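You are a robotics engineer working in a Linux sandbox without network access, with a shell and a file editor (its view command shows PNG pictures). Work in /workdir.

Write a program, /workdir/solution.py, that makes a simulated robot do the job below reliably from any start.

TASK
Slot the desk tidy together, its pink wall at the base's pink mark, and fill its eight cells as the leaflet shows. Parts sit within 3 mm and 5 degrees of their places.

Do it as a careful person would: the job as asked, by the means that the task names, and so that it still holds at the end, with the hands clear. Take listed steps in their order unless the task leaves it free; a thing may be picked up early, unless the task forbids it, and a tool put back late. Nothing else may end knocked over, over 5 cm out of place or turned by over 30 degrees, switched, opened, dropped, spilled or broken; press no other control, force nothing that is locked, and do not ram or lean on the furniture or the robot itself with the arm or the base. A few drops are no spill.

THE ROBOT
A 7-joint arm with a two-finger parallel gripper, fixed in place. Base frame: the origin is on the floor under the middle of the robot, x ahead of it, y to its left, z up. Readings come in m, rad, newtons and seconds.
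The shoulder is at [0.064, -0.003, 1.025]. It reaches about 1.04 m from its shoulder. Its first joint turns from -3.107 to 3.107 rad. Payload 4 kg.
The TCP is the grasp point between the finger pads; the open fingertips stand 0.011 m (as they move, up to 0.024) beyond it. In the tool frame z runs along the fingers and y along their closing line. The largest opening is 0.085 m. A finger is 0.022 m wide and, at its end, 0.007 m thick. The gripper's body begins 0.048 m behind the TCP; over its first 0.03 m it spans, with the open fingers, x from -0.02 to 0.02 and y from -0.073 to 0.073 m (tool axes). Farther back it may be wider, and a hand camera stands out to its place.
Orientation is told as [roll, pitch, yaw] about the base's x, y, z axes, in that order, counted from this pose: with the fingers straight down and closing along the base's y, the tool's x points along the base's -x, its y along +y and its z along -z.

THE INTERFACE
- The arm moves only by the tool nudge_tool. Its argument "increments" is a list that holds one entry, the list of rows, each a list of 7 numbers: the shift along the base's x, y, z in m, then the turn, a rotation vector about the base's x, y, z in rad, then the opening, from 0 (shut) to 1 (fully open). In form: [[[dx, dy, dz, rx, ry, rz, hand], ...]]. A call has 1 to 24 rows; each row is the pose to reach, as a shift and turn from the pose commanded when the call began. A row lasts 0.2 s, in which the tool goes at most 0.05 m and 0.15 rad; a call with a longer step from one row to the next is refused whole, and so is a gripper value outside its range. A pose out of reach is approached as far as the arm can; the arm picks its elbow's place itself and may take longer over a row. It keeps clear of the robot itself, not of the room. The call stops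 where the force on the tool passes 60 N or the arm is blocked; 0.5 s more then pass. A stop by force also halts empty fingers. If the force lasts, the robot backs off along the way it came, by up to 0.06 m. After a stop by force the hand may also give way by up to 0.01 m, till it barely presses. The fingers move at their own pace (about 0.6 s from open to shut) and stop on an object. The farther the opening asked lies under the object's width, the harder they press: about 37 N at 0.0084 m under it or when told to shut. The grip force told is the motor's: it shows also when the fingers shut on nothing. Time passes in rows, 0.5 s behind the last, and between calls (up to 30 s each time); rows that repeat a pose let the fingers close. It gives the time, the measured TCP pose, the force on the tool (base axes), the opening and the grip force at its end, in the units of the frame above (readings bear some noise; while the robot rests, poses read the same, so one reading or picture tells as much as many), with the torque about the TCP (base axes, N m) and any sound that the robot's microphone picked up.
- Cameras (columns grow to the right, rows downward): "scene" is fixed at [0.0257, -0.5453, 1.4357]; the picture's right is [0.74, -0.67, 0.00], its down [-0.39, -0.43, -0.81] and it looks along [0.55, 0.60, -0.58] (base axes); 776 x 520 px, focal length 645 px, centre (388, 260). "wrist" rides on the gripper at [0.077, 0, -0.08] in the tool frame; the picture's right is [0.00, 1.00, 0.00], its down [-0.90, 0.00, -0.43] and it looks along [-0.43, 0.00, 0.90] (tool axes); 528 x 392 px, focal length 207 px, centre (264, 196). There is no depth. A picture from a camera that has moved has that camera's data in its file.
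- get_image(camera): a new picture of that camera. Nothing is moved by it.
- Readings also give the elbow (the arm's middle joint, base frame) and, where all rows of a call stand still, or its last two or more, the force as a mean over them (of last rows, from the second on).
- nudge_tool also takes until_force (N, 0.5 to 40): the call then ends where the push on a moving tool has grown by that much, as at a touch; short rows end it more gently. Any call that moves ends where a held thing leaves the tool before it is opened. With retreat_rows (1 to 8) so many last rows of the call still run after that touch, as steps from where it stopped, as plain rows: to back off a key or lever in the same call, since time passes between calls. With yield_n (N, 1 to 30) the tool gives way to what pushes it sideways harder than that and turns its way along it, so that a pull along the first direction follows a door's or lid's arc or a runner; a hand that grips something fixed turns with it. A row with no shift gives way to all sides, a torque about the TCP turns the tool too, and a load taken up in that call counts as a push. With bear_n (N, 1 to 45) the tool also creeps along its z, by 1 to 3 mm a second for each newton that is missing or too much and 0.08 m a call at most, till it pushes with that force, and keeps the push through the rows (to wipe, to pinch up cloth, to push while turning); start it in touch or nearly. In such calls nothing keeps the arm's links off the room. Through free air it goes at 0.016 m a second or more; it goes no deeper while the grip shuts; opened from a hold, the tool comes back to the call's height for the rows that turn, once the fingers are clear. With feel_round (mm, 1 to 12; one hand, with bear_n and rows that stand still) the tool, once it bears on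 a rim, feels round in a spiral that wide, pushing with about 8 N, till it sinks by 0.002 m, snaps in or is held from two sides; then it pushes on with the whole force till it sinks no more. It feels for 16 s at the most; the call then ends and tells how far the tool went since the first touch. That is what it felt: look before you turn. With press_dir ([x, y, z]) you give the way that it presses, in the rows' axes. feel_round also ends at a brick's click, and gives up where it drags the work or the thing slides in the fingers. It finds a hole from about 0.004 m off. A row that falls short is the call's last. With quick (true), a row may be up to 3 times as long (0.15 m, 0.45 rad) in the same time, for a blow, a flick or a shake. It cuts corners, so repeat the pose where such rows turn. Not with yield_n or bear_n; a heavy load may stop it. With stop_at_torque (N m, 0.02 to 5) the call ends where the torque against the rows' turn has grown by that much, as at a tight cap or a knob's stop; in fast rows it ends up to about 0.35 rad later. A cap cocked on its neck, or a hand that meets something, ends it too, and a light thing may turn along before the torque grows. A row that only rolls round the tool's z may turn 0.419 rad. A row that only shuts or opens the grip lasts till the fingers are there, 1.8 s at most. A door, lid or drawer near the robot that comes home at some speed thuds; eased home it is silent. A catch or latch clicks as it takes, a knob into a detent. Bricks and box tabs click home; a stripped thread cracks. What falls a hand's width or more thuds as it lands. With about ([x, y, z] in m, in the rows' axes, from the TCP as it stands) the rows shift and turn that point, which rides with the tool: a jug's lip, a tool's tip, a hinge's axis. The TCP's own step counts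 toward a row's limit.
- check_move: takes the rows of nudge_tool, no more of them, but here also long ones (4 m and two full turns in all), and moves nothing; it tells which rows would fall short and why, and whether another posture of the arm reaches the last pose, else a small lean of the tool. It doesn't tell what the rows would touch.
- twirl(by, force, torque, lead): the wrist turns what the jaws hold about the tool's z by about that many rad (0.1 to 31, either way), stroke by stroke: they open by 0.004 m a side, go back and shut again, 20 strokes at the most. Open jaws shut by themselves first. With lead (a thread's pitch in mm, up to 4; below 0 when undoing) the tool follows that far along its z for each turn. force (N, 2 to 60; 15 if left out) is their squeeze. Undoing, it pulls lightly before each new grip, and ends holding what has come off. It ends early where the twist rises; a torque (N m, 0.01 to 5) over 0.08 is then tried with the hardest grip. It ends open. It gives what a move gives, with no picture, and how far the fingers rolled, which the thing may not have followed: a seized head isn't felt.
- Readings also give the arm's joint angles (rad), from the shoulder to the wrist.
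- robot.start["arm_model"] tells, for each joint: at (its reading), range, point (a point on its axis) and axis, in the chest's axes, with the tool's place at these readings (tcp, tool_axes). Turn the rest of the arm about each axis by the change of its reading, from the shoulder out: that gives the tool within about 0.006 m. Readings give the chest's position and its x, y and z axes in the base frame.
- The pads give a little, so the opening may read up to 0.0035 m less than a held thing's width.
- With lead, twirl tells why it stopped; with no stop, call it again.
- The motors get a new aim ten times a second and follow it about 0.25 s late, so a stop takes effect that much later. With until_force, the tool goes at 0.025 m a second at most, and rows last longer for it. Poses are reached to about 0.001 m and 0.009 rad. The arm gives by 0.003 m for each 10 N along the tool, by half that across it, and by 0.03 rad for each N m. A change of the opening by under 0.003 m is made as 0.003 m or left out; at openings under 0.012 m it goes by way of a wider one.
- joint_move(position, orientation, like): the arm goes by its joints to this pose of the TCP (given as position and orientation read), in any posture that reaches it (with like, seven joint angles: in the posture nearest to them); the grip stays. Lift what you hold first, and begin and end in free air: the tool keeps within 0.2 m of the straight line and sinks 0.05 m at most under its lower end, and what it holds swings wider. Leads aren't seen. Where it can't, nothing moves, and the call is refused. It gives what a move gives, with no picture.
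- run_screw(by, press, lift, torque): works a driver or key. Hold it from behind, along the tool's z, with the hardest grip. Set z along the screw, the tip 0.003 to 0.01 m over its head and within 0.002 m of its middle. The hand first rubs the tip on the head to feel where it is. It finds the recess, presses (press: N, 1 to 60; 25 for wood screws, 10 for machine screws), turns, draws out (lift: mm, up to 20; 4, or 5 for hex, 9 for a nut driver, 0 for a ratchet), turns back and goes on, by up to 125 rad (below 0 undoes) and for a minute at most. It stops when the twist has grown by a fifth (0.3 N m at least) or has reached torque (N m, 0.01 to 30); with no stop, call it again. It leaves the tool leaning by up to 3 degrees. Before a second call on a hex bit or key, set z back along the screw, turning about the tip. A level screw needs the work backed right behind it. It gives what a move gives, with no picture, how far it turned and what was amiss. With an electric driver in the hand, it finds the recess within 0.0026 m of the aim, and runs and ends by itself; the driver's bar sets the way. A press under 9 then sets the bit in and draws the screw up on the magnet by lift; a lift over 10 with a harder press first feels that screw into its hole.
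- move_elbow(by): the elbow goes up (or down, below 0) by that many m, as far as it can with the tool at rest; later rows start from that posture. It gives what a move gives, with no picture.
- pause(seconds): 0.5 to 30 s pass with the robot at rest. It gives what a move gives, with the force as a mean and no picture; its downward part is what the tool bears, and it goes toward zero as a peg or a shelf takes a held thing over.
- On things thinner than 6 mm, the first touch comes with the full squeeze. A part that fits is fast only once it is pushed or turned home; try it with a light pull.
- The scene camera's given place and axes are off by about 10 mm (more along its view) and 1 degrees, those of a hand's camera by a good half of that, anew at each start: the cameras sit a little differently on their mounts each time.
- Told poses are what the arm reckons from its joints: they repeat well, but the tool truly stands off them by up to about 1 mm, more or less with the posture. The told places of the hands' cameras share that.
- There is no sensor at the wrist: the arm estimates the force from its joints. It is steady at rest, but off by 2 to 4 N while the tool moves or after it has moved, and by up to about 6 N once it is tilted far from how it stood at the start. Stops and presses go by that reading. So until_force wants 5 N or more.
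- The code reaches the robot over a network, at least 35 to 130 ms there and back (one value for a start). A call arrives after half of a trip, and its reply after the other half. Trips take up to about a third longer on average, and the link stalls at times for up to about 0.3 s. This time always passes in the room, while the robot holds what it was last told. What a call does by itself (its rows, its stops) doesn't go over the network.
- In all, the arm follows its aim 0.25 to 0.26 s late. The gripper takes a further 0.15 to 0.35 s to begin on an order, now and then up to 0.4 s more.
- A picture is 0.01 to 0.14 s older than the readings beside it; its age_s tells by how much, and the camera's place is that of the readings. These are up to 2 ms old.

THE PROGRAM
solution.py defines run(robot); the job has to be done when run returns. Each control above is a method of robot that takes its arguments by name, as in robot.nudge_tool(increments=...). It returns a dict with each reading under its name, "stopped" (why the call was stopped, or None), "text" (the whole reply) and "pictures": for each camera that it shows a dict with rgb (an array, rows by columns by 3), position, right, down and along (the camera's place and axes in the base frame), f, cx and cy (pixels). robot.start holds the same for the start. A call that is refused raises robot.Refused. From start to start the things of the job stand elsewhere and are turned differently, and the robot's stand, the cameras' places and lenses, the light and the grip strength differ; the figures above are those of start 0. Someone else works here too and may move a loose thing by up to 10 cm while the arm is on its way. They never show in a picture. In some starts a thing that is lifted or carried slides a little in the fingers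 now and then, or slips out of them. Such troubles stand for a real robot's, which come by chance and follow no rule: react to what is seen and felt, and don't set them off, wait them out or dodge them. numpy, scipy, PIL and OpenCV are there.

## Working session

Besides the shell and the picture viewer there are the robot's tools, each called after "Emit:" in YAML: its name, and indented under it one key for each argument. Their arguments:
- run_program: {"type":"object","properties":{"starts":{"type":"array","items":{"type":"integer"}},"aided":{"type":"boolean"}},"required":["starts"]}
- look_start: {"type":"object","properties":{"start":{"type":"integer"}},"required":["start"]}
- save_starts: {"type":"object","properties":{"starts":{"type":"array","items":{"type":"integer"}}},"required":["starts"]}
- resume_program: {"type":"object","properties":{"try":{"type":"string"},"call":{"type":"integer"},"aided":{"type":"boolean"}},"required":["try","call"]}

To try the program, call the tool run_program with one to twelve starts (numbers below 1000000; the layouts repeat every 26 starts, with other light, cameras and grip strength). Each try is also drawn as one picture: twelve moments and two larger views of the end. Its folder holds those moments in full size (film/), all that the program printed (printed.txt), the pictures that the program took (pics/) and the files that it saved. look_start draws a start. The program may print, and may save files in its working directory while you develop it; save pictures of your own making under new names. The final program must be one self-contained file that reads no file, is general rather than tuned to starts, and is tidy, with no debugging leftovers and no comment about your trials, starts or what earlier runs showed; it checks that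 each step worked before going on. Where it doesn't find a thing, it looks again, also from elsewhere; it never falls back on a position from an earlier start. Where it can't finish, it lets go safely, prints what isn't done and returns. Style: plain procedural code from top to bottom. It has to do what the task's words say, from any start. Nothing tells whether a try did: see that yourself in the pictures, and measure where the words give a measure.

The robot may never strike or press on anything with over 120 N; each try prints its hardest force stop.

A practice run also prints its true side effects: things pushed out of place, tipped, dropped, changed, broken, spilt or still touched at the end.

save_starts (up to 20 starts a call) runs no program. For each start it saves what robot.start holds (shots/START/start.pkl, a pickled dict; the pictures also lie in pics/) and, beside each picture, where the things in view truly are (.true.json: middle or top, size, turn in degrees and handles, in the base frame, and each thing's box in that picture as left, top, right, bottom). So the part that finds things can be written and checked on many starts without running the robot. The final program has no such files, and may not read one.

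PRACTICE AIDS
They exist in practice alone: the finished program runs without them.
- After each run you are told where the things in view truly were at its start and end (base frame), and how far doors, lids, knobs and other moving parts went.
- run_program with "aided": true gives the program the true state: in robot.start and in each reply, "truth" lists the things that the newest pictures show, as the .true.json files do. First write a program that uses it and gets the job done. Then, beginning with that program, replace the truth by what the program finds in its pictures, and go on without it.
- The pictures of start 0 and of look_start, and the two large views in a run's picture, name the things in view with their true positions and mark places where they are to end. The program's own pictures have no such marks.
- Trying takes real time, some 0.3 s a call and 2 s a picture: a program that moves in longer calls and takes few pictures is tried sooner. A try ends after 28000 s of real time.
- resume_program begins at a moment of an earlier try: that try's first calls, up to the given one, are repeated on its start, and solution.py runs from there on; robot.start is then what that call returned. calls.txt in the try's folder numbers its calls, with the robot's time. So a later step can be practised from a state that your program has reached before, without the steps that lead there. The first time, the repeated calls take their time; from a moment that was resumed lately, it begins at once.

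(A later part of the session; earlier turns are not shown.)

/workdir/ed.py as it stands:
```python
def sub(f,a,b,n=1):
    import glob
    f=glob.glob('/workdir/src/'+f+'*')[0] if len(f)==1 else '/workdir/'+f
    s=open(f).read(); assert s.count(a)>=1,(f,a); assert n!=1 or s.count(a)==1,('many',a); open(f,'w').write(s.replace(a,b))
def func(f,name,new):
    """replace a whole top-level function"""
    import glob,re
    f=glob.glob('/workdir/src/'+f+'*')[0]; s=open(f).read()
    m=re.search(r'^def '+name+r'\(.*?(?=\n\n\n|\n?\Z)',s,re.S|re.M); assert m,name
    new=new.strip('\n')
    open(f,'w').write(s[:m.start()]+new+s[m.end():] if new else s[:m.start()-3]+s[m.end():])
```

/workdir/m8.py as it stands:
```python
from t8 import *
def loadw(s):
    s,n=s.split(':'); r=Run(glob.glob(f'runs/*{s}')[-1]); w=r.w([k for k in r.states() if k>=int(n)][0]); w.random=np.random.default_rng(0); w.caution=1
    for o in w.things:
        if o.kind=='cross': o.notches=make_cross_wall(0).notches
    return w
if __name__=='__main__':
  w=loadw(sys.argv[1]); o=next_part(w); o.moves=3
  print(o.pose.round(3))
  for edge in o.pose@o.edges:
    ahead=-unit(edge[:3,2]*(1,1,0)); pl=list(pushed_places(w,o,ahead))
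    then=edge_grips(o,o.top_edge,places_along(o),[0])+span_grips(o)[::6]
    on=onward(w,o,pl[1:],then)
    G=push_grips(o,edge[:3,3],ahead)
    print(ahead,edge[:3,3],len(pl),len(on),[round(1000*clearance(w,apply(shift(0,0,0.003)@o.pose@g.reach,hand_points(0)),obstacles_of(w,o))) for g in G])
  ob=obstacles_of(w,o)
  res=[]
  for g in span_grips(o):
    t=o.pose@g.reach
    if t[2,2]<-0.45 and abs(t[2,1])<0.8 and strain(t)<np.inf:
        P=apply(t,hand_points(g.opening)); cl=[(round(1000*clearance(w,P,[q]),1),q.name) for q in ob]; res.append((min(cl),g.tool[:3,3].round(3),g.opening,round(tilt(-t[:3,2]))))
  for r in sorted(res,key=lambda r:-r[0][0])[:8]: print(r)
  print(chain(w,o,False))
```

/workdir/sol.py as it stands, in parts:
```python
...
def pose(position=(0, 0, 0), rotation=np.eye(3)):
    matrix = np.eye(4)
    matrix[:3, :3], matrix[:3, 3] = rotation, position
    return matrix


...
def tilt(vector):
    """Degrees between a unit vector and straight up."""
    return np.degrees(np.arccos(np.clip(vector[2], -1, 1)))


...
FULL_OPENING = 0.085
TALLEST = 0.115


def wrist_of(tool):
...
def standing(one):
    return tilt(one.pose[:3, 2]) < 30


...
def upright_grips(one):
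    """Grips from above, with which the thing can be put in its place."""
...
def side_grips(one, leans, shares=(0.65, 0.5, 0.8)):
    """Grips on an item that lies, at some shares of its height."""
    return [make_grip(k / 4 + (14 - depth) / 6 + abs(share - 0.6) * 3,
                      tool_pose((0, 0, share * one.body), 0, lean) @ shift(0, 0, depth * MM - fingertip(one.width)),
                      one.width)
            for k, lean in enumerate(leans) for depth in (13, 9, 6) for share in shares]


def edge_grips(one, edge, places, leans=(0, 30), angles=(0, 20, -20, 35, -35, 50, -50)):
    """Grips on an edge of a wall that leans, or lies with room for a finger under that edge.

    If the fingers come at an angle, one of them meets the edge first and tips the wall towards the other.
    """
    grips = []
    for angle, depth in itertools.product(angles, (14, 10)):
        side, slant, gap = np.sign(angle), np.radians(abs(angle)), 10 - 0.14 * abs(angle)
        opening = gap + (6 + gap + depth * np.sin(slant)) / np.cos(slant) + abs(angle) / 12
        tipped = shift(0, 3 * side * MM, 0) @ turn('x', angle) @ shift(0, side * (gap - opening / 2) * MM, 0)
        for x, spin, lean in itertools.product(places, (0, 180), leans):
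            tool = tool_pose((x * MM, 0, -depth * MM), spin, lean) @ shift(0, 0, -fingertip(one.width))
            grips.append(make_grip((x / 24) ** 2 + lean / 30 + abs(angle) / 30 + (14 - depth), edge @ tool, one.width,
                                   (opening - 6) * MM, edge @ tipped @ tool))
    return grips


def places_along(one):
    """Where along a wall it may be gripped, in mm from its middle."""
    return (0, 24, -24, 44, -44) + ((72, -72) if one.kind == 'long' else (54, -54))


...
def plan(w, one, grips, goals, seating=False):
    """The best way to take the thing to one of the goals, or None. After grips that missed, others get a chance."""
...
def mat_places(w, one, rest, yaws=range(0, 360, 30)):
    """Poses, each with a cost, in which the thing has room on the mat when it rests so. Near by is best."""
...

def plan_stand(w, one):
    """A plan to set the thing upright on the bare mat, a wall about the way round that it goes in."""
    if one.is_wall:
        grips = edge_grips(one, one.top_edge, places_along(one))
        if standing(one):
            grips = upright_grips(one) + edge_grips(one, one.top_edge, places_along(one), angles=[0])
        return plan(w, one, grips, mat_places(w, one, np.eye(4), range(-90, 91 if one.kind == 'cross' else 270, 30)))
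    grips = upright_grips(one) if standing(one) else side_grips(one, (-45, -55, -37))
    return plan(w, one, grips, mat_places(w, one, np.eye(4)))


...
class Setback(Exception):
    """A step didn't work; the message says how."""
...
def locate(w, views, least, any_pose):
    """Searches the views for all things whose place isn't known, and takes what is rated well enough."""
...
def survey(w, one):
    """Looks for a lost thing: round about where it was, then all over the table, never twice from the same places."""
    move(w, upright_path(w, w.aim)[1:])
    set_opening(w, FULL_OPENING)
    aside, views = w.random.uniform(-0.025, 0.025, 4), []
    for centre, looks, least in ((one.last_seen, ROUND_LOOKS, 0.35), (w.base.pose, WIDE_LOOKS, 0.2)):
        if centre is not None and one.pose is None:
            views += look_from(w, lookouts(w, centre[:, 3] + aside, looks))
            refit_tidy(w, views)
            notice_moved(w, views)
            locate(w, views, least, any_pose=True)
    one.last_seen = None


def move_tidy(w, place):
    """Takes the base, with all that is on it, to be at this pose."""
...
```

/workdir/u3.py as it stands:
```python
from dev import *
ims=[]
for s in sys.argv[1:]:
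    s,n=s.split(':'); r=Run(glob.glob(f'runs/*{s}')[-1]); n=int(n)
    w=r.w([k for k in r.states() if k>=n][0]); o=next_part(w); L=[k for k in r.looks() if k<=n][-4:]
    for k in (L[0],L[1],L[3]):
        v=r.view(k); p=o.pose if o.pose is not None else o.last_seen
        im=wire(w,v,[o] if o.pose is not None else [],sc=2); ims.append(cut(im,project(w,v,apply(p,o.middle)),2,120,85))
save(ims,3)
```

Emit:
run_program:
  starts: [421,422,423,424,425,426,427,428]

```text
start 421: the program ran to its end; ended at 705 s after 377 calls; force stops 0; side effects: none; picture: runs/041_start421/film.png
truly, at the start (base frame, m): long pink wall middle [0.56, 0.295, 0.77], turned -90.0 degrees; long yellow wall middle [0.61, 0.295, 0.776], turned -90.0 degrees; long teal wall middle [0.66, 0.295, 0.782], turned -90.0 degrees; white cross wall middle [0.61, -0.175, 0.779], turned -90.0 degrees; white cross wall middle [0.61, -0.225, 0.779], turned -90.0 degrees; white cross wall middle [0.61, -0.275, 0.779], turned -90.0 degrees; white cross wall middle [0.61, -0.325, 0.779], turned -90.0 degrees; white cross wall middle [0.61, -0.375, 0.779], turned -90.0 degrees; green glue bottle middle [0.286, -0.202, 0.758], turned 93.0 degrees; orange crayon box middle [0.494, 0.244, 0.796], turned 7.0 degrees; purple glitter tube middle [0.32, 0.344, 0.79], turned -22.0 degrees; blue chalk box middle [0.502, -0.478, 0.787], turned -83.0 degrees; red poster paint pot middle [0.461, -0.15, 0.782], turned -143.0 degrees; black clip box middle [0.346, -0.125, 0.776], turned 19.0 degrees; yellow poster paint pot middle [0.33, 0.182, 0.776], turned -113.0 degrees; teal glue stick middle [0.421, 0.323, 0.787], turned 164.0 degrees
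truly, at the end (base frame, m): long pink wall middle [0.485, 0.01, 0.776], turned -90.0 degrees; long yellow wall middle [0.533, 0.01, 0.782], turned -90.0 degrees; long teal wall middle [0.581, 0.01, 0.788], turned -90.0 degrees; white cross wall middle [0.533, 0.009, 0.794], turned -90.0 degrees; white cross wall middle [0.533, 0.105, 0.794], turned -90.0 degrees; white cross wall middle [0.533, -0.087, 0.794], turned -90.0 degrees; white cross wall middle [0.533, 0.058, 0.794], turned -90.0 degrees; white cross wall middle [0.533, -0.038, 0.794], turned -90.0 degrees; green glue bottle middle [0.286, -0.202, 0.758], turned 93.0 degrees; orange crayon box middle [0.494, 0.244, 0.796], turned 8.0 degrees; purple glitter tube middle [0.32, 0.344, 0.79], turned -22.0 degrees; blue chalk box middle [0.502, -0.478, 0.787], turned -83.0 degrees; red poster paint pot middle [0.461, -0.15, 0.782], turned -143.0 degrees; black clip box middle [0.346, -0.125, 0.776], turned 19.0 degrees; yellow poster paint pot middle [0.33, 0.182, 0.776], turned -113.0 degrees; teal glue stick middle [0.421, 0.323, 0.787], turned 164.0 degrees
Setback: the cross wall 3 slipped out of the fingers.
Setback: the cross wall 5 slipped out of the fingers.
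Setback: the cross wall 5 slipped out of the fingers.
Setback: the cross wall 5 has shifted in the fingers.
Not in place: green bottle, orange box, purple tube, blue box, black box, red pot, yellow pot, teal stick.

start 422: the program ran to its end; ended at 1623 s after 749 calls; force stops 0; side effects: tidy cross0 on the floor; picture: runs/041_start422/film.png
truly, at the start (base frame, m): long pink wall middle [0.56, 0.445, 0.77], turned -90.0 degrees; long yellow wall middle [0.61, 0.445, 0.776], turned -90.0 degrees; long teal wall middle [0.66, 0.445, 0.782], turned -90.0 degrees; white cross wall middle [0.61, -0.025, 0.779], turned -90.0 degrees; white cross wall middle [0.61, -0.075, 0.779], turned -90.0 degrees; white cross wall middle [0.61, -0.125, 0.779], turned -90.0 degrees; white cross wall middle [0.61, -0.175, 0.779], turned -90.0 degrees; white cross wall middle [0.61, -0.225, 0.779], turned -90.0 degrees; green glue bottle middle [0.343, 0.056, 0.797], turned -64.0 degrees; orange crayon box middle [0.295, 0.338, 0.758], turned -103.0 degrees; purple glitter tube middle [0.517, 0.479, 0.796], turned 43.0 degrees; blue chalk box middle [0.4, -0.301, 0.787], turned -84.0 degrees; red poster paint pot middle [0.344, -0.096, 0.776], turned -33.0 degrees; black clip box middle [0.469, -0.106, 0.782], turned -175.0 degrees; yellow poster paint pot middle [0.384, 0.415, 0.782], turned 66.0 degrees; teal glue stick middle [0.51, 0.398, 0.787], turned 97.0 degrees
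truly, at the end (base frame, m): long pink wall middle [0.49, 0.17, 0.776], turned 93.0 degrees; long yellow wall middle [0.538, 0.171, 0.782], turned -87.0 degrees; long teal wall middle [0.586, 0.174, 0.788], turned -87.0 degrees; white cross wall middle [0.342, 0.183, 0.003], turned 169.0 degrees; white cross wall middle [0.61, -0.075, 0.779], turned -90.0 degrees; white cross wall middle [0.61, -0.125, 0.779], turned -90.0 degrees; white cross wall middle [0.61, -0.175, 0.779], turned -90.0 degrees; white cross wall middle [0.61, -0.225, 0.779], turned -90.0 degrees; green glue bottle middle [0.343, 0.056, 0.797], turned -64.0 degrees; orange crayon box middle [0.295, 0.338, 0.758], turned -103.0 degrees; purple glitter tube middle [0.404, 0.527, 0.796], turned 59.0 degrees; blue chalk box middle [0.4, -0.301, 0.787], turned -84.0 degrees; red poster paint pot middle [0.344, -0.096, 0.776], turned -33.0 degrees; black clip box middle [0.469, -0.106, 0.782], turned -175.0 degrees; yellow poster paint pot middle [0.385, 0.415, 0.782], turned 66.0 degrees; teal glue stick middle [0.402, -0.202, 0.787], turned 31.0 degrees
Setback: the pink wall slipped out of the fingers.
Setback: the pink wall slipped out of the fingers.
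Setback: the pink wall slipped out of the fingers.
Setback: the yellow wall slipped out of the fingers.
Setback: the yellow wall slipped out of the fingers.
Setback: the cross wall 1 slipped out of the fingers.
Setback: the cross wall 1 slipped out of the fingers.
Setback: the cross wall 1 is not where it was.
Setback: the arm stopped short.
Setback: the cross wall 1 is not where it was.
Setback: the cross wall 1 is not where it was.
Setback: the cross wall 1 is not where it was.
Setback: the cross wall 1 is not where it was.
Not in place: cross wall 1, cross wall 2, cross wall 3, cross wall 4, cross wall 5, green bottle, orange box, purple tube, blue box, black box, red pot, yellow pot, teal stick.

start 423: the program ran to its end; ended at 1470 s after 754 calls; force stops 0; side effects: none; picture: runs/041_start423/film.png
truly, at the start (base frame, m): long pink wall middle [0.66, 0.395, 0.77], turned -90.0 degrees; long yellow wall middle [0.71, 0.395, 0.776], turned -90.0 degrees; long teal wall middle [0.76, 0.395, 0.782], turned -90.0 degrees; white cross wall middle [0.71, -0.075, 0.779], turned -90.0 degrees; white cross wall middle [0.71, -0.125, 0.779], turned -90.0 degrees; white cross wall middle [0.71, -0.175, 0.779], turned -90.0 degrees; white cross wall middle [0.71, -0.225, 0.779], turned -90.0 degrees; white cross wall middle [0.71, -0.275, 0.779], turned -90.0 degrees; green glue bottle middle [0.44, -0.141, 0.797], turned -69.0 degrees; orange crayon box middle [0.534, 0.403, 0.796], turned -122.0 degrees; purple glitter tube middle [0.545, 0.335, 0.796], turned -3.0 degrees; blue chalk box middle [0.635, -0.384, 0.758], turned -73.0 degrees; red poster paint pot middle [0.421, -0.043, 0.758], turned -97.0 degrees; black clip box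 middle [0.613, -0.049, 0.782], turned -30.0 degrees; yellow poster paint pot middle [0.484, 0.32, 0.782], turned -31.0 degrees; teal glue stick middle [0.477, 0.472, 0.787], turned 17.0 degrees
truly, at the end (base frame, m): long pink wall middle [0.583, 0.11, 0.776], turned -90.0 degrees; long yellow wall middle [0.631, 0.11, 0.782], turned 90.0 degrees; long teal wall middle [0.679, 0.11, 0.788], turned -90.0 degrees; white cross wall middle [0.631, 0.158, 0.795], turned -90.0 degrees; white cross wall middle [0.631, 0.11, 0.794], turned -90.0 degrees; white cross wall middle [0.631, 0.206, 0.794], turned -90.0 degrees; white cross wall middle [0.631, 0.062, 0.794], turned -90.0 degrees; white cross wall middle [0.631, 0.014, 0.794], turned -90.0 degrees; green glue bottle middle [0.44, -0.141, 0.797], turned -69.0 degrees; orange crayon box middle [0.534, 0.403, 0.796], turned -122.0 degrees; purple glitter tube middle [0.544, -0.202, 0.796], turned -72.0 degrees; blue chalk box middle [0.635, -0.384, 0.758], turned -73.0 degrees; red poster paint pot middle [0.42, -0.061, 0.758], turned 88.0 degrees; black clip box middle [0.613, -0.05, 0.782], turned -30.0 degrees; yellow poster paint pot middle [0.484, 0.32, 0.782], turned -31.0 degrees; teal glue stick middle [0.477, 0.472, 0.787], turned 17.0 degrees
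Setback: the yellow wall slipped out of the fingers.
Setback: the yellow wall slipped out of the fingers.
Setback: the yellow wall slipped out of the fingers.
Setback: the fingers did not get hold of the yellow wall.
Setback: the fingers did not get hold of the yellow wall.
Setback: the cross wall 1 slipped out of the fingers.
Setback: the cross wall 2 slipped out of the fingers.
Setback: the red pot is not where it was.
Setback: the cross wall 3 slipped out of the fingers.
Setback: there is no room to take the cross wall 4.
Setback: the cross wall 4 slipped out of the fingers.
Setback: there is no room to take the cross wall 5.
Setback: the cross wall 5 slipped out of the fingers.
Not in place: green bottle, orange box, purple tube, blue box, black box, red pot, yellow pot, teal stick.

start 424: the program ran to its end; ended at 807 s after 431 calls; force stops 0; side effects: none; picture: runs/041_start424/film.png
truly, at the start (base frame, m): long pink wall middle [0.66, 0.445, 0.77], turned -90.0 degrees; long yellow wall middle [0.71, 0.445, 0.776], turned -90.0 degrees; long teal wall middle [0.76, 0.445, 0.782], turned -90.0 degrees; white cross wall middle [0.71, -0.025, 0.779], turned -90.0 degrees; white cross wall middle [0.71, -0.075, 0.779], turned -90.0 degrees; white cross wall middle [0.71, -0.125, 0.779], turned -90.0 degrees; white cross wall middle [0.71, -0.175, 0.779], turned -90.0 degrees; white cross wall middle [0.71, -0.225, 0.779], turned -90.0 degrees; green glue bottle middle [0.612, -0.124, 0.803], turned -113.0 degrees; orange crayon box middle [0.584, 0.416, 0.796], turned -136.0 degrees; purple glitter tube middle [0.488, 0.444, 0.796], turned 114.0 degrees; blue chalk box middle [0.591, -0.319, 0.787], turned -5.0 degrees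; red poster paint pot middle [0.416, 0.082, 0.758], turned 86.0 degrees; black clip box middle [0.461, -0.025, 0.78], turned -141.0 degrees; yellow poster paint pot middle [0.597, 0.343, 0.782], turned 68.0 degrees; teal glue stick middle [0.445, 0.544, 0.781], turned -133.0 degrees
truly, at the end (base frame, m): long pink wall middle [0.584, 0.161, 0.776], turned -90.0 degrees; long yellow wall middle [0.632, 0.161, 0.782], turned -90.0 degrees; long teal wall middle [0.68, 0.161, 0.788], turned -90.0 degrees; white cross wall middle [0.632, 0.161, 0.794], turned -90.0 degrees; white cross wall middle [0.632, 0.257, 0.794], turned -90.0 degrees; white cross wall middle [0.632, 0.065, 0.794], turned -90.0 degrees; white cross wall middle [0.632, 0.113, 0.794], turned -90.0 degrees; white cross wall middle [0.632, 0.209, 0.794], turned -90.0 degrees; green glue bottle middle [0.612, -0.124, 0.803], turned -113.0 degrees; orange crayon box middle [0.584, 0.416, 0.796], turned -136.0 degrees; purple glitter tube middle [0.488, 0.444, 0.796], turned 114.0 degrees; blue chalk box middle [0.591, -0.319, 0.787], turned -5.0 degrees; red poster paint pot middle [0.416, 0.082, 0.758], turned 86.0 degrees; black clip box middle [0.461, -0.025, 0.78], turned -141.0 degrees; yellow poster paint pot middle [0.597, 0.343, 0.782], turned 68.0 degrees; teal glue stick middle [0.445, 0.544, 0.781], turned -133.0 degrees
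Setback: the teal wall slipped out of the fingers.
Setback: the cross wall 3 slipped out of the fingers.
Setback: the cross wall 4 slipped out of the fingers.
Setback: there is no room to take the cross wall 5.
Setback: the cross wall 5 slipped out of the fingers.
Setback: the cross wall 5 is not where it was.
Not in place: green bottle, orange box, purple tube, blue box, black box, red pot, yellow pot, teal stick.

start 425: the program ran to its end; ended at 621 s after 336 calls; force stops 0; side effects: none; picture: runs/041_start425/film.png
truly, at the start (base frame, m): long pink wall middle [0.66, 0.445, 0.77], turned -90.0 degrees; long yellow wall middle [0.71, 0.445, 0.776], turned -90.0 degrees; long teal wall middle [0.76, 0.445, 0.782], turned -90.0 degrees; white cross wall middle [0.71, -0.025, 0.779], turned -90.0 degrees; white cross wall middle [0.71, -0.075, 0.779], turned -90.0 degrees; white cross wall middle [0.71, -0.125, 0.779], turned -90.0 degrees; white cross wall middle [0.71, -0.175, 0.779], turned -90.0 degrees; white cross wall middle [0.71, -0.225, 0.779], turned -90.0 degrees; green glue bottle middle [0.49, -0.049, 0.803], turned 105.0 degrees; orange crayon box middle [0.419, 0.541, 0.758], turned 58.0 degrees; purple glitter tube middle [0.548, 0.379, 0.796], turned 8.0 degrees; blue chalk box middle [0.513, -0.208, 0.793], turned 115.0 degrees; red poster paint pot middle [0.478, -0.113, 0.782], turned -178.0 degrees; black clip box middle [0.577, -0.164, 0.782], turned 59.0 degrees; yellow poster paint pot middle [0.612, 0.372, 0.782], turned 116.0 degrees; teal glue stick middle [0.415, 0.352, 0.756], turned 89.0 degrees
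truly, at the end (base frame, m): long pink wall middle [0.585, 0.16, 0.776], turned -90.0 degrees; long yellow wall middle [0.633, 0.16, 0.782], turned -90.0 degrees; long teal wall middle [0.681, 0.16, 0.788], turned -90.0 degrees; white cross wall middle [0.633, 0.16, 0.794], turned -90.0 degrees; white cross wall middle [0.633, 0.256, 0.794], turned -90.0 degrees; white cross wall middle [0.633, 0.064, 0.794], turned -90.0 degrees; white cross wall middle [0.633, 0.112, 0.794], turned -89.0 degrees; white cross wall middle [0.633, 0.208, 0.794], turned -90.0 degrees; green glue bottle middle [0.49, -0.049, 0.803], turned 105.0 degrees; orange crayon box middle [0.419, 0.541, 0.758], turned 58.0 degrees; purple glitter tube middle [0.548, 0.379, 0.796], turned 8.0 degrees; blue chalk box middle [0.513, -0.208, 0.793], turned 115.0 degrees; red poster paint pot middle [0.478, -0.113, 0.782], turned -178.0 degrees; black clip box middle [0.577, -0.164, 0.782], turned 59.0 degrees; yellow poster paint pot middle [0.612, 0.372, 0.782], turned 116.0 degrees; teal glue stick middle [0.415, 0.352, 0.756], turned 89.0 degrees
Setback: the teal wall slipped out of the fingers.
Setback: the cross wall 1 slipped out of the fingers.
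Setback: the cross wall 2 slipped out of the fingers.
Setback: the cross wall 4 slipped out of the fingers.
Setback: there is no room to take the cross wall 5.
Not in place: green bottle, orange box, purple tube, blue box, black box, red pot, yellow pot, teal stick.

start 426: the program ran to its end; ended at 647 s after 280 calls; force stops 0; side effects: none; picture: runs/041_start426/film.png
truly, at the start (base frame, m): long pink wall middle [0.66, 0.345, 0.77], turned -90.0 degrees; long yellow wall middle [0.71, 0.345, 0.776], turned -90.0 degrees; long teal wall middle [0.76, 0.345, 0.782], turned -90.0 degrees; white cross wall middle [0.71, -0.125, 0.779], turned -90.0 degrees; white cross wall middle [0.71, -0.175, 0.779], turned -90.0 degrees; white cross wall middle [0.71, -0.225, 0.779], turned -90.0 degrees; white cross wall middle [0.71, -0.275, 0.779], turned -90.0 degrees; white cross wall middle [0.71, -0.325, 0.779], turned -90.0 degrees; green glue bottle middle [0.585, -0.197, 0.803], turned 178.0 degrees; orange crayon box middle [0.498, 0.424, 0.796], turned -153.0 degrees; purple glitter tube middle [0.482, 0.339, 0.796], turned -78.0 degrees; blue chalk box middle [0.614, -0.309, 0.793], turned -164.0 degrees; red poster paint pot middle [0.599, -0.104, 0.782], turned 77.0 degrees; black clip box middle [0.466, -0.183, 0.781], turned -138.0 degrees; yellow poster paint pot middle [0.621, 0.238, 0.782], turned -4.0 degrees; teal glue stick middle [0.426, 0.245, 0.781], turned 176.0 degrees
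truly, at the end (base frame, m): long pink wall middle [0.586, 0.061, 0.776], turned -90.0 degrees; long yellow wall middle [0.634, 0.061, 0.782], turned -90.0 degrees; long teal wall middle [0.743, 0.351, 0.783], turned -85.0 degrees; white cross wall middle [0.71, -0.125, 0.779], turned -90.0 degrees; white cross wall middle [0.71, -0.175, 0.779], turned -90.0 degrees; white cross wall middle [0.71, -0.225, 0.779], turned -90.0 degrees; white cross wall middle [0.71, -0.275, 0.779], turned -90.0 degrees; white cross wall middle [0.71, -0.325, 0.779], turned -90.0 degrees; green glue bottle middle [0.585, -0.197, 0.803], turned 178.0 degrees; orange crayon box middle [0.498, 0.424, 0.796], turned -153.0 degrees; purple glitter tube middle [0.482, 0.339, 0.796], turned -78.0 degrees; blue chalk box middle [0.614, -0.309, 0.793], turned -164.0 degrees; red poster paint pot middle [0.599, -0.104, 0.782], turned 77.0 degrees; black clip box middle [0.466, -0.183, 0.781], turned -138.0 degrees; yellow poster paint pot middle [0.621, 0.238, 0.782], turned -4.0 degrees; teal glue stick middle [0.426, 0.245, 0.781], turned 176.0 degrees
Setback: the teal wall slipped out of the fingers.
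Setback: there is no room to take the teal wall.
Setback: there is no room to take the teal wall.
Setback: there is no room to take the teal wall.
Setback: there is no room to take the teal wall.
Setback: there is no room to take the teal wall.
Setback: there is no room to take the teal wall.
Setback: there is no room to take the teal wall.
Setback: there is no room to take the teal wall.
Setback: there is no room to take the teal wall.
Setback: there is no room to take the teal wall.
Setback: there is no room to take the teal wall.
Setback: there is no room to take the teal wall.
Setback: there is no room to take the teal wall.
Setback: there is no room to take the teal wall.
Not in place: teal wall, cross wall 1, cross wall 2, cross wall 3, cross wall 4, cross wall 5, green bottle, orange box, purple tube, blue box, black box, red pot, yellow pot, teal stick.

start 427: the program ran to its end; ended at 1228 s after 620 calls; force stops 0; side effects: none; picture: runs/041_start427/film.png
truly, at the start (base frame, m): long pink wall middle [0.56, 0.395, 0.77], turned -90.0 degrees; long yellow wall middle [0.61, 0.395, 0.776], turned -90.0 degrees; long teal wall middle [0.66, 0.395, 0.782], turned -90.0 degrees; white cross wall middle [0.61, -0.075, 0.779], turned -90.0 degrees; white cross wall middle [0.61, -0.125, 0.779], turned -90.0 degrees; white cross wall middle [0.61, -0.175, 0.779], turned -90.0 degrees; white cross wall middle [0.61, -0.225, 0.779], turned -90.0 degrees; white cross wall middle [0.61, -0.275, 0.779], turned -90.0 degrees; green glue bottle middle [0.498, -0.081, 0.803], turned -31.0 degrees; orange crayon box middle [0.445, 0.407, 0.796], turned -74.0 degrees; purple glitter tube middle [0.343, 0.388, 0.79], turned 180.0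 degrees; blue chalk box middle [0.549, -0.375, 0.787], turned -22.0 degrees; red poster paint pot middle [0.381, -0.188, 0.782], turned 131.0 degrees; black clip box middle [0.399, -0.087, 0.782], turned 75.0 degrees; yellow poster paint pot middle [0.464, 0.274, 0.782], turned -115.0 degrees; teal glue stick middle [0.351, 0.267, 0.781], turned -104.0 degrees
truly, at the end (base frame, m): long pink wall middle [0.485, 0.11, 0.776], turned -90.0 degrees; long yellow wall middle [0.533, 0.109, 0.782], turned -90.0 degrees; long teal wall middle [0.581, 0.109, 0.788], turned -90.0 degrees; white cross wall middle [0.533, 0.061, 0.794], turned -91.0 degrees; white cross wall middle [0.533, 0.109, 0.794], turned -90.0 degrees; white cross wall middle [0.533, 0.157, 0.794], turned -90.0 degrees; white cross wall middle [0.533, 0.205, 0.794], turned -90.0 degrees; white cross wall middle [0.532, 0.013, 0.794], turned -90.0 degrees; green glue bottle middle [0.402, 0.022, 0.803], turned -25.0 degrees; orange crayon box middle [0.46, -0.258, 0.796], turned -90.0 degrees; purple glitter tube middle [0.343, 0.388, 0.79], turned 180.0 degrees; blue chalk box middle [0.549, -0.375, 0.787], turned -22.0 degrees; red poster paint pot middle [0.381, -0.188, 0.782], turned 131.0 degrees; black clip box middle [0.4, -0.087, 0.782], turned 75.0 degrees; yellow poster paint pot middle [0.464, 0.274, 0.782], turned -115.0 degrees; teal glue stick middle [0.351, 0.267, 0.781], turned -104.0 degrees
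Setback: the pink wall slipped out of the fingers.
Setback: the pink wall slipped out of the fingers.
Setback: the cross wall 1 slipped out of the fingers.
Setback: the cross wall 1 slipped out of the fingers.
Setback: the cross wall 2 slipped out of the fingers.
Setback: there is no room to take the cross wall 4.
Setback: there is no room to take the cross wall 5.
Setback: the cross wall 5 slipped out of the fingers.
Setback: the cross wall 5 slipped out of the fingers.
Setback: the cross wall 5 slipped out of the fingers.
Not in place: green bottle, orange box, purple tube, blue box, black box, red pot, yellow pot, teal stick.

start 428: the program ran to its end; ended at 755 s after 400 calls; force stops 0; side effects: none; picture: runs/041_start428/film.png
truly, at the start (base frame, m): long pink wall middle [0.61, 0.345, 0.77], turned -90.0 degrees; long yellow wall middle [0.66, 0.345, 0.776], turned -90.0 degrees; long teal wall middle [0.71, 0.345, 0.782], turned -90.0 degrees; white cross wall middle [0.66, -0.125, 0.779], turned -90.0 degrees; white cross wall middle [0.66, -0.175, 0.779], turned -90.0 degrees; white cross wall middle [0.66, -0.225, 0.779], turned -90.0 degrees; white cross wall middle [0.66, -0.275, 0.779], turned -90.0 degrees; white cross wall middle [0.66, -0.325, 0.779], turned -90.0 degrees; green glue bottle middle [0.391, -0.096, 0.797], turned -25.0 degrees; orange crayon box middle [0.355, 0.258, 0.758], turned -103.0 degrees; purple glitter tube middle [0.427, 0.356, 0.796], turned -95.0 degrees; blue chalk box middle [0.357, -0.319, 0.758], turned -169.0 degrees; red poster paint pot middle [0.442, -0.023, 0.782], turned -87.0 degrees; black clip box middle [0.433, -0.18, 0.782], turned 170.0 degrees; yellow poster paint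 pot middle [0.534, 0.293, 0.782], turned 21.0 degrees; teal glue stick middle [0.477, 0.219, 0.787], turned -166.0 degrees
truly, at the end (base frame, m): long pink wall middle [0.535, 0.06, 0.776], turned -90.0 degrees; long yellow wall middle [0.583, 0.06, 0.782], turned -90.0 degrees; long teal wall middle [0.631, 0.06, 0.788], turned -90.0 degrees; white cross wall middle [0.583, 0.06, 0.794], turned -90.0 degrees; white cross wall middle [0.583, 0.156, 0.794], turned -90.0 degrees; white cross wall middle [0.583, 0.012, 0.794], turned -90.0 degrees; white cross wall middle [0.583, -0.036, 0.794], turned -90.0 degrees; white cross wall middle [0.583, 0.108, 0.794], turned -90.0 degrees; green glue bottle middle [0.391, -0.096, 0.797], turned -25.0 degrees; orange crayon box middle [0.355, 0.258, 0.758], turned -103.0 degrees; purple glitter tube middle [0.427, 0.356, 0.796], turned -95.0 degrees; blue chalk box middle [0.357, -0.319, 0.758], turned -169.0 degrees; red poster paint pot middle [0.442, -0.023, 0.782], turned -87.0 degrees; black clip box middle [0.433, -0.18, 0.782], turned 170.0 degrees; yellow poster paint pot middle [0.534, 0.293, 0.782], turned 21.0 degrees; teal glue stick middle [0.477, 0.219, 0.787], turned -166.0 degrees
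Setback: the yellow wall slipped out of the fingers.
Setback: the yellow wall is not where it was.
Setback: the cross wall 2 slipped out of the fingers.
Setback: the cross wall 3 slipped out of the fingers.
Setback: the cross wall 4 slipped out of the fingers.
Setback: there is no room to take the cross wall 5.
Setback: the cross wall 5 slipped out of the fingers.
Not in place: green bottle, orange box, purple tube, blue box, black box, red pot, yellow pot, teal stick.
```

```bash
cd /workdir; awk '/ADVANCE cross wall 1/{f=1} f' runs/041_start422/log.txt | grep -v "drive True\|tidy \|refind" | head -120 | cut -c1-200; python m8.py 041_start426:140 | tail -20;  grep -n "located teal wall" runs/041_start426/log.txt | head -3
```

```text
 336 == ADVANCE cross wall 1 t 687.4 cpu 85
 336  pick cross wall 1 at [610.  -24.6 745.9] grip [ 5.5  0.  60. ] lean 0 spin 0 open 0.026 seat handtilt 0
 339   loose cross wall 1 0.78 [ 0.2 -0.2 -0.  -0.2  0.  -0. ] 
 341   loose cross wall 1 0.86 [-0.1 -0.1 -0.1 -0.1 -0.  -0.1] 
 343  grip True 0.0061 43.6
 344  LETGO cross wall 1 15 20
 347  grip True 0.0 36.1
 347  SETBACK the cross wall 1 slipped out of the fingers
 347 RECOVER
 350 == ADVANCE cross wall 1 t 709.1 cpu 86
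 350  SURVEY cross wall 1
 360    search cross wall 1 [0.16, 0.16, 0.16, 0.15, 0.11, 0.1, 0.1, 0.09]
 360    hunt cross wall 1 [0.81, 0.81, 0.81, 0.81]
 360   located cross wall 1 [531.8  97.6 816.1] 
 360  misfit cross wall 1 21.0 [ -3.  -61.6  21.6 -88.7  -7.  -14.9] 
 360 == ADVANCE cross wall 1 t 726.4 cpu 97
 360  pick cross wall 1 at [528.9  64.3 815.3] grip [20.8  0.  67.9] lean 14 spin 4 open 0.038 ('carry', [458.0, 386.0, 746.0], 0) handtilt 44
 363   loose cross wall 1 0.7 [-1.5  1.1 -1.3 -0.7  0.8  1. ] 
 365   loose cross wall 1 0.69 [ 0.8 -0.9  0.6  0.3 -0.5 -0.8] 
 369  grip False 0.0157 44.8
 371  grip True 0.0061 43.2
 372  LETGO cross wall 1 8 24
 375  grip True 0.0 36.6
 375  SETBACK the cross wall 1 slipped out of the fingers
 375 RECOVER
 378 == ADVANCE cross wall 1 t 765.9 cpu 99
 378  SURVEY cross wall 1
 388   LOWCOVER cross wall 5 0.35 1375
 388    search cross wall 1 [0.2, 0.18, 0.17, 0.16, 0.15, 0.15, 0.15, 0.15]
 388    hunt cross wall 1 [0.14, 0.13, 0.09, 0.06]
 388    hunt cross wall 1 [0.17, 0.16, 0.1, 0.03]
 388   located cross wall 1 None 
 400    search cross wall 1 [0.16, 0.16, 0.16, 0.15, 0.15, 0.15, 0.15, 0.14]
 400    hunt cross wall 1 [0.13, 0.06, 0.04, 0.04]
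 400    hunt cross wall 1 [0.07, 0.04, 0.04, 0.03]
 400   located cross wall 1 None 
 400 == ADVANCE cross wall 1 t 808.3 cpu 121
 400  SURVEY cross wall 1
 414    search cross wall 1 [0.21, 0.2, 0.14, 0.14, 0.13, 0.13, 0.12, 0.12]
 414    hunt cross wall 1 [0.1, 0.09, 0.03, 0.0]
 414    hunt cross wall 1 [0.16, 0.11, 0.11, 0.05]
 414   located cross wall 1 [698.  124.1 779.7] 
 414  misfit cross wall 1 55.79 [158.1 -54.2 -14.7  -0.1   0.1 -93. ] 
 414 == ADVANCE cross wall 1 t 842.7 cpu 133
 414  pick cross wall 1 at [698.  124.1 746.2] grip [ 5.5  0.  60. ] lean 0 spin -90 open 0.026 seat handtilt 0
 417   loose cross wall 1 0.14 [-12.2   0.3   0.    0.1   0.    0. ] 
 417   SETBACK the cross wall 1 is not where it was
 417 RECOVER
 420 == ADVANCE cross wall 1 t 866.4 cpu 134
 420  SURVEY cross wall 1
 430    search cross wall 1 [0.07, 0.04, 0.04, 0.03, 0.02, 0.02, 0.0, 0.0]
 430    hunt cross wall 1 [0.04, 0.02, 0.01, 0.0]
 430    hunt cross wall 1 [0.06, 0.05, 0.04, 0.01]
 430   located cross wall 1 None 
 442    search cross wall 1 [0.19, 0.18, 0.16, 0.13, 0.12, 0.12, 0.11, 0.11]
 442    hunt cross wall 1 [0.08, 0.07, 0.07, 0.04]
 442    hunt cross wall 1 [0.09, 0.09, 0.09, 0.08]
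 442   located cross wall 1 None 
 442 == ADVANCE cross wall 1 t 907.4 cpu 152
 442  SURVEY cross wall 1
 456    search cross wall 1 [0.18, 0.17, 0.13, 0.13, 0.13, 0.13, 0.12, 0.11]
 456    hunt cross wall 1 [0.1, 0.1, 0.07, 0.04]
 456    hunt cross wall 1 [0.13, 0.1, 0.07, 0.02]
 456   located cross wall 1 None 
 456 == ADVANCE cross wall 1 t 938.9 cpu 162
 456  SURVEY cross wall 1
 470    search cross wall 1 [0.19, 0.15, 0.15, 0.14, 0.13, 0.13, 0.1, 0.09]
 470    hunt cross wall 1 [0.14, 0.11, 0.03, 0.02]
 470    hunt cross wall 1 [0.11, 0.08, 0.06, 0.02]
 470   located cross wall 1 None 
 470 == ADVANCE cross wall 1 t 968.3 cpu 172
 470  SURVEY cross wall 1
 484    search cross wall 1 [0.14, 0.14, 0.14, 0.13, 0.13, 0.11, 0.05, 0.03]
 484    hunt cross wall 1 [0.12, 0.1, 0.09, 0.08]
 484    hunt cross wall 1 [0.11, 0.1, 0.09, 0.09]
 484   located cross wall 1 None 
 484 == ADVANCE cross wall 1 t 998.4 cpu 183
 484  SURVEY cross wall 1
 498    search cross wall 1 [0.14, 0.14, 0.14, 0.13, 0.11, 0.1, 0.07, 0.03]
 498    hunt cross wall 1 [0.09, 0.08, 0.08, 0.05]
 498    hunt cross wall 1 [0.13, 0.09, 0.04, 0.03]
 498   located cross wall 1 None 
 498 == ADVANCE cross wall 1 t 1029.0 cpu 192
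 498  SURVEY cross wall 1
 501   drive False touch None miss [ -5.3 -57.7   0.1] [-0.6 -1.1  4. ] F [ 1.8 -1.2  0.2] w 0.0851 J [ 3.1 -0.9  1.6  1.4  1.2  1.5 -1.1]
 501   SETBACK the arm stopped short
 501 RECOVER
 502  drive False touch None miss [  1.5  -1.5 -44.4] [0.4 0.6 0.6] F [ 0.7 -1.8 -0.1] w 0.0851 J [ 3.1 -0.9  1.6  1.4  1.1  1.5 -1. ]
 504 == ADVANCE cross wall 1 t 1053.4 cpu 193
 504  SURVEY cross wall 1
 518    search cross wall 1 [0.25, 0.14, 0.14, 0.13, 0.13, 0.12, 0.1, 0.1]
 518    hunt cross wall 1 [0.1, 0.09, 0.08, 0.04]
 518    hunt cross wall 1 [0.11, 0.11, 0.02, 0.02]
 518   located cross wall 1 [378.5 110.5 779.1] 
 518  misfit cross wall 1 56.86 [-161.6  -53.9  -15.4    8.1    8.5   86.7] 
 518 == ADVANCE cross wall 1 t 1073.2 cpu 204
 518  pick cross wall 1 at [372.3 110.2 746.2] grip [ 5.5  0.  60. ] lean 0 spin 89 open 0.026 seat handtilt 11
 521   loose cross wall 1 0.14 [   0.2    0.6   -0.2    0.1   -1.8 -180. ] 
 521   SETBACK the cross wall 1 is not where it was
 521 RECOVER
 524 == ADVANCE cross wall 1 t 1097.5 cpu 205
 524  SURVEY cross wall 1
 532    search cross wall 1 [0.15, 0.13, 0.13, 0.12, 0.11, 0.1, 0.02, 0.02]
 532    hunt cross wall 1 [0.03, 0.03, 0.02, 0.02]
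 532    hunt cross wall 1 [0.03, 0.02, 0.02, 0.01]
 532   located cross wall 1 None 
 544    search cross wall 1 [0.23, 0.22, 0.22, 0.21, 0.13, 0.13, 0.12, 0.11]
 544    hunt cross wall 1 [0.1, 0.08, 0.08, 0.08]
 544    hunt cross wall 1 [0.08, 0.06, 0.03, 0.0]
 544   located cross wall 1 [697.9 133.7 779.1] 
 544  misfit cross wall 1 54.97 [158.4 -44.8 -15.5  -0.   -0.  -92.4] 
 544 == ADVANCE cross wall 1 t 1135.3 cpu 223
 544  pick cross wall 1 at [697.9 133.7 745.6] grip [ 5.5  0.  60. ] lean 0 spin -90 open 0.026 seat handtilt 0
 547   loose cross wall 1 0.15 [ 0.4  1.  -0.  -0.1  0.  -0.1] 
 547   SETBACK the cross wall 1 is not where it was
 547 RECOVER
 550 == ADVANCE cross wall 1 t 1159.7 cpu 224
 550  SURVEY cross wall 1
 560    search cross wall 1 [0.1, 0.09, 0.04, 0.04, 0.03, 0.01, 0.01, 0.01]
 560    hunt cross wall 1 [0.1, 0.03, 0.03, 0.02]
[[-0.08 -0.99  0.13  0.74]
 [ 1.   -0.08  0.01  0.35]
 [-0.    0.13  0.99  0.76]
 [ 0.    0.    0.    1.  ]]
[-1.   -0.08 -0.  ] [0.75 0.35 0.82] 1 0 [30, 30, 30, 30, 24, 30, 30, 30, 30, 30]
[1.   0.08 0.  ] [0.74 0.35 0.76] 0 0 [-11, -9, -7, -8, -11, -5, -2, -9, -9, -9]
[-0.08  1.   -0.  ] [0.75 0.24 0.79] 1 0 [30, 30, 22, -7, 30, 30, 30, 20, 30, 15]
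[ 0.08 -1.    0.  ] [0.73 0.46 0.79] 10 9 [30, 30, 30, 30, 30, 30, 30, 30, 30, 11]
((np.float64(-18.1), 'base'), array([ 0.07,  0.02, -0.  ]), 0.04, 58)
((np.float64(-19.3), 'base'), array([ 0.07,  0.02, -0.  ]), 0.032, 58)
((np.float64(-36.9), 'base'), array([-0.07,  0.01, -0.01]), 0.04, 59)
((np.float64(-36.9), 'base'), array([-0.07,  0.01, -0.01]), 0.032, 59)
((np.float64(-37.1), 'base'), array([ 0.08,  0.01, -0.01]), 0.04, 59)
((np.float64(-37.1), 'base'), array([ 0.08,  0.01, -0.01]), 0.032, 59)
((np.float64(-109.4), 'base'), array([ 0.07,  0.02, -0.  ]), 0.04, 58)
((np.float64(-109.4), 'base'), array([ 0.07,  0.02, -0.  ]), 0.032, 58)
['FAIL teal wall']
16:  25 located teal wall [759.3 346.3 782.5] 
96:  95   located teal wall [742.9 351.8 782.6] 
112: 108   located teal wall [743.1 351.9 782. ] 
```

```bash
cd /workdir && cat > e1.py <<'E'
from ed import *
func('c','plan_stand','''
def plan_stand(w, one):
    """A plan to set the thing upright on the bare mat, a wall about the way round that it goes in."""
    grips = upright_grips(one) if standing(one) else []
    if not one.is_wall:
        return plan(w, one, grips or side_grips(one, (-45, -55, -37)), mat_places(w, one, np.eye(4)))
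    may_be_racked = tilt(one.pose[:3, 2]) < 3.5
    grips += edge_grips(one, one.top_edge, places_along(one), angles=[0] if may_be_racked else TIPPING_ANGLES)
    return plan(w, one, grips, mat_places(w, one, np.eye(4), range(-90, 91 if one.kind == 'cross' else 270, 30)))
''')
sub('c',"angles=(0, 20, -20, 35, -35, 50, -50)):","angles=TIPPING_ANGLES):")
sub('c',"TALLEST = 0.115\n","TALLEST = 0.115\nTIPPING_ANGLES = (0, 20, -20, 35, -35, 50, -50)\n")
sub('e',"""            locate(w, views, least, any_pose=True)
    one.last_seen = None
""","""            locate(w, views, least, any_pose=True)
    one.last_seen = None
    if one.pose is None:
        raise Setback(f'the {one.name} is not found')
""")
E
python e1.py; python m8.py 041_start426:140 | tail -1; python u3.py 041_start426:108 041_start422:388; cat st.py; python st.py 041 | head -80
```

```text
['teal w>s>[-0,-10,L0 o31 s95/90 c23/30.0][-0.15, -0.01]', 'teal w[0,3,L0 o26 s90/90 c30/23.5]']
import re,sys,glob,numpy as np
def nums(s): return np.array([float(x) for x in s.split()])
for d in sorted(sum([glob.glob(f'runs/{a}*') for a in sys.argv[1:]],[])):
    print('##',d); cur=''; fin=False; worst=(0,'')
    for l in open(d+'/log.txt'):
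        l=re.sub(' +',' ',l.rstrip()); show=False
        if 'ADVANCE' in l: cur=' '.join(l.split()[3:6]).replace(' t','')
        m=re.search(r'held ([\d.]+) \[(.*?)\]',l)
        if m:
            v=nums(m[2]); show=np.abs(v[:3]).max()>2.5 or np.abs(v[3:]).max()>2 or float(m[1])<0.25
            e=re.search(r'err\[(.*?)\]',l)
            if e and np.abs(nums(e[1])*[1,1,.7]).max()>2.3: show=True
        m=re.search(r'loose .*? ([\d.]+) \[(.*?)\]',l)
        if m: v=nums(m[2]); show=np.abs(v[:3]).max()>6 or float(m[1])<0.3
        m=re.search(r'refind \[(.*?)\]',l)
        if m: show=np.abs(nums(m[1])).max()>3
        m=re.search(r'tidy ([\d.]+) \[(.*?)\]',l)
        if m: show=False
        m=re.search(r'inspect .* ([\d.]+)$',l)
        if m: show=float(m[1])<0.25
        m=re.search(r'misfit .*? ([\d.]+) \[',l)
        if m: show=0.6<float(m[1])<5 and not (3<float(m[1]) and 'cross' in l)
        m=re.search(r'LOWCOVER .* ([\d.]+) \d+',l)
        if m: show=float(m[1])<0.35
        m=re.search(r'insert (-?[\d.]+)',l) if 'cross' not in cur else None
        if m: show=abs(float(m[1]))>2.5
        if re.search('SETBACK|PRESS|.carry., |.push., |LETGO|NOT IN|ASIDE|REFUSED|Traceback|Error|grip False|TEXT',l) or (('located' in l or 'hunt' in l or 'search' in l) and cur) or ('located' in l and 'None' in l): show=True
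        if 'STOP' in l and 'as much as was asked' not in l and 'left' not in l: show=True
        if show: print(cur,'|',l[:140])
    print('   end',l[:100])
## runs/041_start421
cross wall 3 |  146 LETGO cross wall 3 18 21
cross wall 3 |  149 SETBACK the cross wall 3 slipped out of the fingers
cross wall 3 |  162 search cross wall 3 [0.19, 0.19, 0.18, 0.17, 0.11, 0.1, 0.05, 0.03]
cross wall 3 |  162 hunt cross wall 3 [0.81, 0.81, 0.81, 0.34]
cross wall 3 |  162 located cross wall 3 [ 551.2 -145.3 759.5]
cross wall 3 |  162 pick cross wall 3 at [ 550.1 -113.4 749.1] grip [-3.5 0. 66. ] lean 14 spin -11 open 0.033 ('carry', [430.0, -314.0, 746.0], 0) handtil
cross wall 3 |  171 grip False 0.0148 43.5
cross wall 3 |  175 held 0.24 [ 0.5 0. 0. -0. -0. 0. ]
cross wall 5 |  233 SETBACK the cross wall 5 slipped out of the fingers
cross wall 5 |  246 search cross wall 5 [0.22, 0.22, 0.17, 0.17, 0.14, 0.05, 0.04, 0.03]
cross wall 5 |  246 hunt cross wall 5 [0.74, 0.74, 0.74, 0.73]
cross wall 5 |  246 located cross wall 5 [ 622.3 -338.6 765.3]
cross wall 5 |  246 pick cross wall 5 at [ 616.9 -371.7 765.4] grip [ -0. -17.8 26. ] lean 90 spin -2 open 0.071 ('carry', [555.0, 303.0, 783.0], 106) hand
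cross wall 5 |  269 search cross wall 5 [0.77, 0.18, 0.14, 0.06, 0.05, 0.04, 0.04, 0.04]
cross wall 5 |  269 located cross wall 5 [557.3 334.7 771.9]
cross wall 5 |  269 pick cross wall 5 at [558.7 301.3 772. ] grip [-2.5 0. 62.1] lean 14 spin 16 open 0.038 ('carry', [570.0, 414.0, 746.0], 0) handtilt 40
cross wall 5 |  278 grip False 0.014 43.7
cross wall 5 |  281 LETGO cross wall 5 6 15
cross wall 5 |  284 SETBACK the cross wall 5 slipped out of the fingers
cross wall 5 |  297 search cross wall 5 [0.33, 0.18, 0.16, 0.15, 0.15, 0.14, 0.11, 0.11]
cross wall 5 |  297 hunt cross wall 5 [0.82, 0.82, 0.81, 0.81]
cross wall 5 |  297 located cross wall 5 [559. 232.9 767. ]
cross wall 5 |  297 pick cross wall 5 at [528.5 219.6 763.3] grip [ 24. -16.5 28.9] lean 90 spin -59 open 0.076 ('carry', [555.0, 302.0, 771.0], 90) handti
cross wall 5 |  320 search cross wall 5 [0.73, 0.2, 0.18, 0.17, 0.17, 0.16, 0.15, 0.15]
cross wall 5 |  320 located cross wall 5 [554.5 335.3 771.4]
cross wall 5 |  320 pick cross wall 5 at [554.6 301.8 771.4] grip [-2.5 0. 62.1] lean 14 spin 14 open 0.038 ('carry', [570.0, 414.0, 746.0], 0) handtilt 40
cross wall 5 |  329 grip False 0.0148 44.0
cross wall 5 |  333 held 0.06 [-0. 0. 0. 0. -0. -0.]
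cross wall 5 |  333 SETBACK the cross wall 5 has shifted in the fingers
cross wall 5 |  336 ASIDE
cross wall 5 |  350 search cross wall 5 [0.8, 0.74, 0.31, 0.18, 0.16, 0.14, 0.14, 0.13]
cross wall 5 |  350 located cross wall 5 [ 486.6 -319.8 781. ]
   end  377 refind [-0.2 0.2 0. -0. ]
## runs/041_start422
pink wall |  33 LETGO pink wall 7 25
pink wall |  36 SETBACK the pink wall slipped out of the fingers
pink wall |  49 search pink wall [0.22, 0.2, 0.01, 0.0, 0.0, 0.0]
pink wall |  49 hunt pink wall [0.73, 0.73, 0.72, 0.44]
pink wall |  49 located pink wall [556.1 446.1 771.3]
pink wall |  49 pick teal stick at [509.9 397.7 744.4] grip [ 0. 0. 73.5] lean 0 spin 41 open 0.053 ('carry', [402.0, -202.0, 746.0], 0) handtilt 0
pink wall |  63 pick pink wall at [571.5 444.5 771.3] grip [-24. 0. 50.4] lean 0 spin 84 open 0.038 ('carry', [402.0, 218.0, 755.0], 0) handtilt 40
pink wall |  71 LETGO pink wall 13 28
pink wall |  74 SETBACK the pink wall slipped out of the fingers
pink wall |  87 search pink wall [0.28, 0.27, 0.19, 0.13, 0.0, 0.0]
pink wall |  87 hunt pink wall [0.8, 0.8, 0.8, 0.8]
pink wall |  87 located pink wall [577.1 433.8 766. ]
pink wall |  87 pick pink wall at [566.4 433.8 777.3] grip [ 72. 0. -19.4] lean 180 spin 90 open 0.031 ('carry', [412.0, 218.0, 779.0], 142) handtilt 8
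pink wall |  96 LETGO pink wall 24 27
pink wall |  99 SETBACK the pink wall slipped out of the fingers
pink wall |  112 search pink wall [0.2, 0.04, 0.02, 0.01, 0.0, 0.0]
pink wall |  112 hunt pink wall [0.76, 0.76, 0.76, 0.76]
pink wall |  112 located pink wall [379.7 215.8 749.5]
pink wall |  112 pick purple tube at [516.7 478.9 744.3] grip [ 0. 0. 91.2] lean 0 spin 44 open 0.056 ('carry', [402.0, 526.0, 746.0], 0) handtilt 0
pink wall |  125 pick pink wall at [364.2 216.8 749.4] grip [ 0. -20.2 20. ] lean 90 spin -93 open 0.056 ('carry', [575.0, 411.0, 778.0], 106) handtilt 
pink wall |  150 search pink wall [0.7, 0.2, 0.04, 0.03, 0.01, 0.0]
pink wall |  150 located pink wall [561.1 411.4 771.9]
pink wall |  150 pick pink wall at [576.6 411.4 772. ] grip [ 0. 0. 50.4] lean 0 spin 90 open 0.038 ('carry', [486.0, 442.0, 755.0], 0) handtilt 40
pink wall |  159 held 0.57 [-1.5 0. -2.6 -0. 2.5 -0. ]
yellow wall |  194 SETBACK the yellow wall slipped out of the fingers
yellow wall |  207 search yellow wall [0.14, 0.02, 0.02, 0.01, 0.0, 0.0]
yellow wall |  207 hunt yellow wall [0.72, 0.72, 0.72, 0.71]
yellow wall |  207 located yellow wall [628.4 445.3 773.5]
yellow wall |  207 pick yellow wall at [607.1 445.3 770.4] grip [-72. -19.6 -21.7] lean 115 spin 180 open 0.04 ('carry', [581.0, 411.0, 780.0], 106) handt
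yellow wall |  215 LETGO yellow wall 8 39
yellow wall |  218 SETBACK the yellow wall slipped out of the fingers
yellow wall |  231 search yellow wall [0.16, 0.12, 0.02, 0.01, 0.0, 0.0]
yellow wall |  231 hunt yellow wall [0.7, 0.7, 0.7, 0.7]
yellow wall |  231 located yellow wall [625.2 428.3 768.9]
yellow wall |  231 pick yellow wall at [609.7 428.3 783.8] grip [ 44. 0. -10.4] lean 180 spin 90 open 0.031 ('carry', [469.0, 407.0, 789.0], 142) handtilt
yellow wall |  254 search yellow wall [0.28, 0.17, 0.15, 0.13, 0.09, 0.0]
yellow wall |  254 hunt yellow wall [0.64, 0.64, 0.64, 0.64]
yellow wall |  254 located yellow wall [476.1 403.7 749.6]
yellow wall |  254 pick yellow wall at [494.8 393.1 749.7] grip [-72. -16.4 21.5] lean 90 spin 61 open 0.077 ('carry', [581.0, 411.0, 771.0], 90) handtilt
yellow wall |  277 search yellow wall [0.67, 0.01, 0.0, 0.0, 0.0, 0.0]
yellow wall |  277 located yellow wall [560.8 411.1 771.3]
yellow wall |  277 pick yellow wall at [582.3 411.2 771.3] grip [ 0. 0. 62.4] lean 0 spin 90 open 0.038 ('carry', [486.0, 442.0, 755.0], 0) handtilt 40
cross wall 1 |  344 LETGO cross wall 1 15 20
cross wall 1 |  347 SETBACK the cross wall 1 slipped out of the fingers
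cross wall 1 |  360 search cross wall 1 [0.16, 0.16, 0.16, 0.15, 0.11, 0.1, 0.1, 0.09]Traceback (most recent call last):
  File "/workdir/u3.py", line 8, in <module>
    im=wire(w,v,[o] if o.pose is not None else [],sc=2); ims.append(cut(im,project(w,v,apply(p,o.middle)),2,120,85))
                                                                                       ~~~~~^^^^^^^^^^^^
  File "/workdir/sol.py", line 60, in apply
    return points @ matrix[:3, :3].T + matrix[:3, 3]
                    ~~~~~~^^^^^^^^
TypeError: 'NoneType' object is not subscriptable
Traceback (most recent call last):
  File "/workdir/st.py", line 29, in <module>
    if show: print(cur,'|',l[:140])
             ~~~~~^^^^^^^^^^^^^^^^^
BrokenPipeError: [Errno 32] Broken pipe
```

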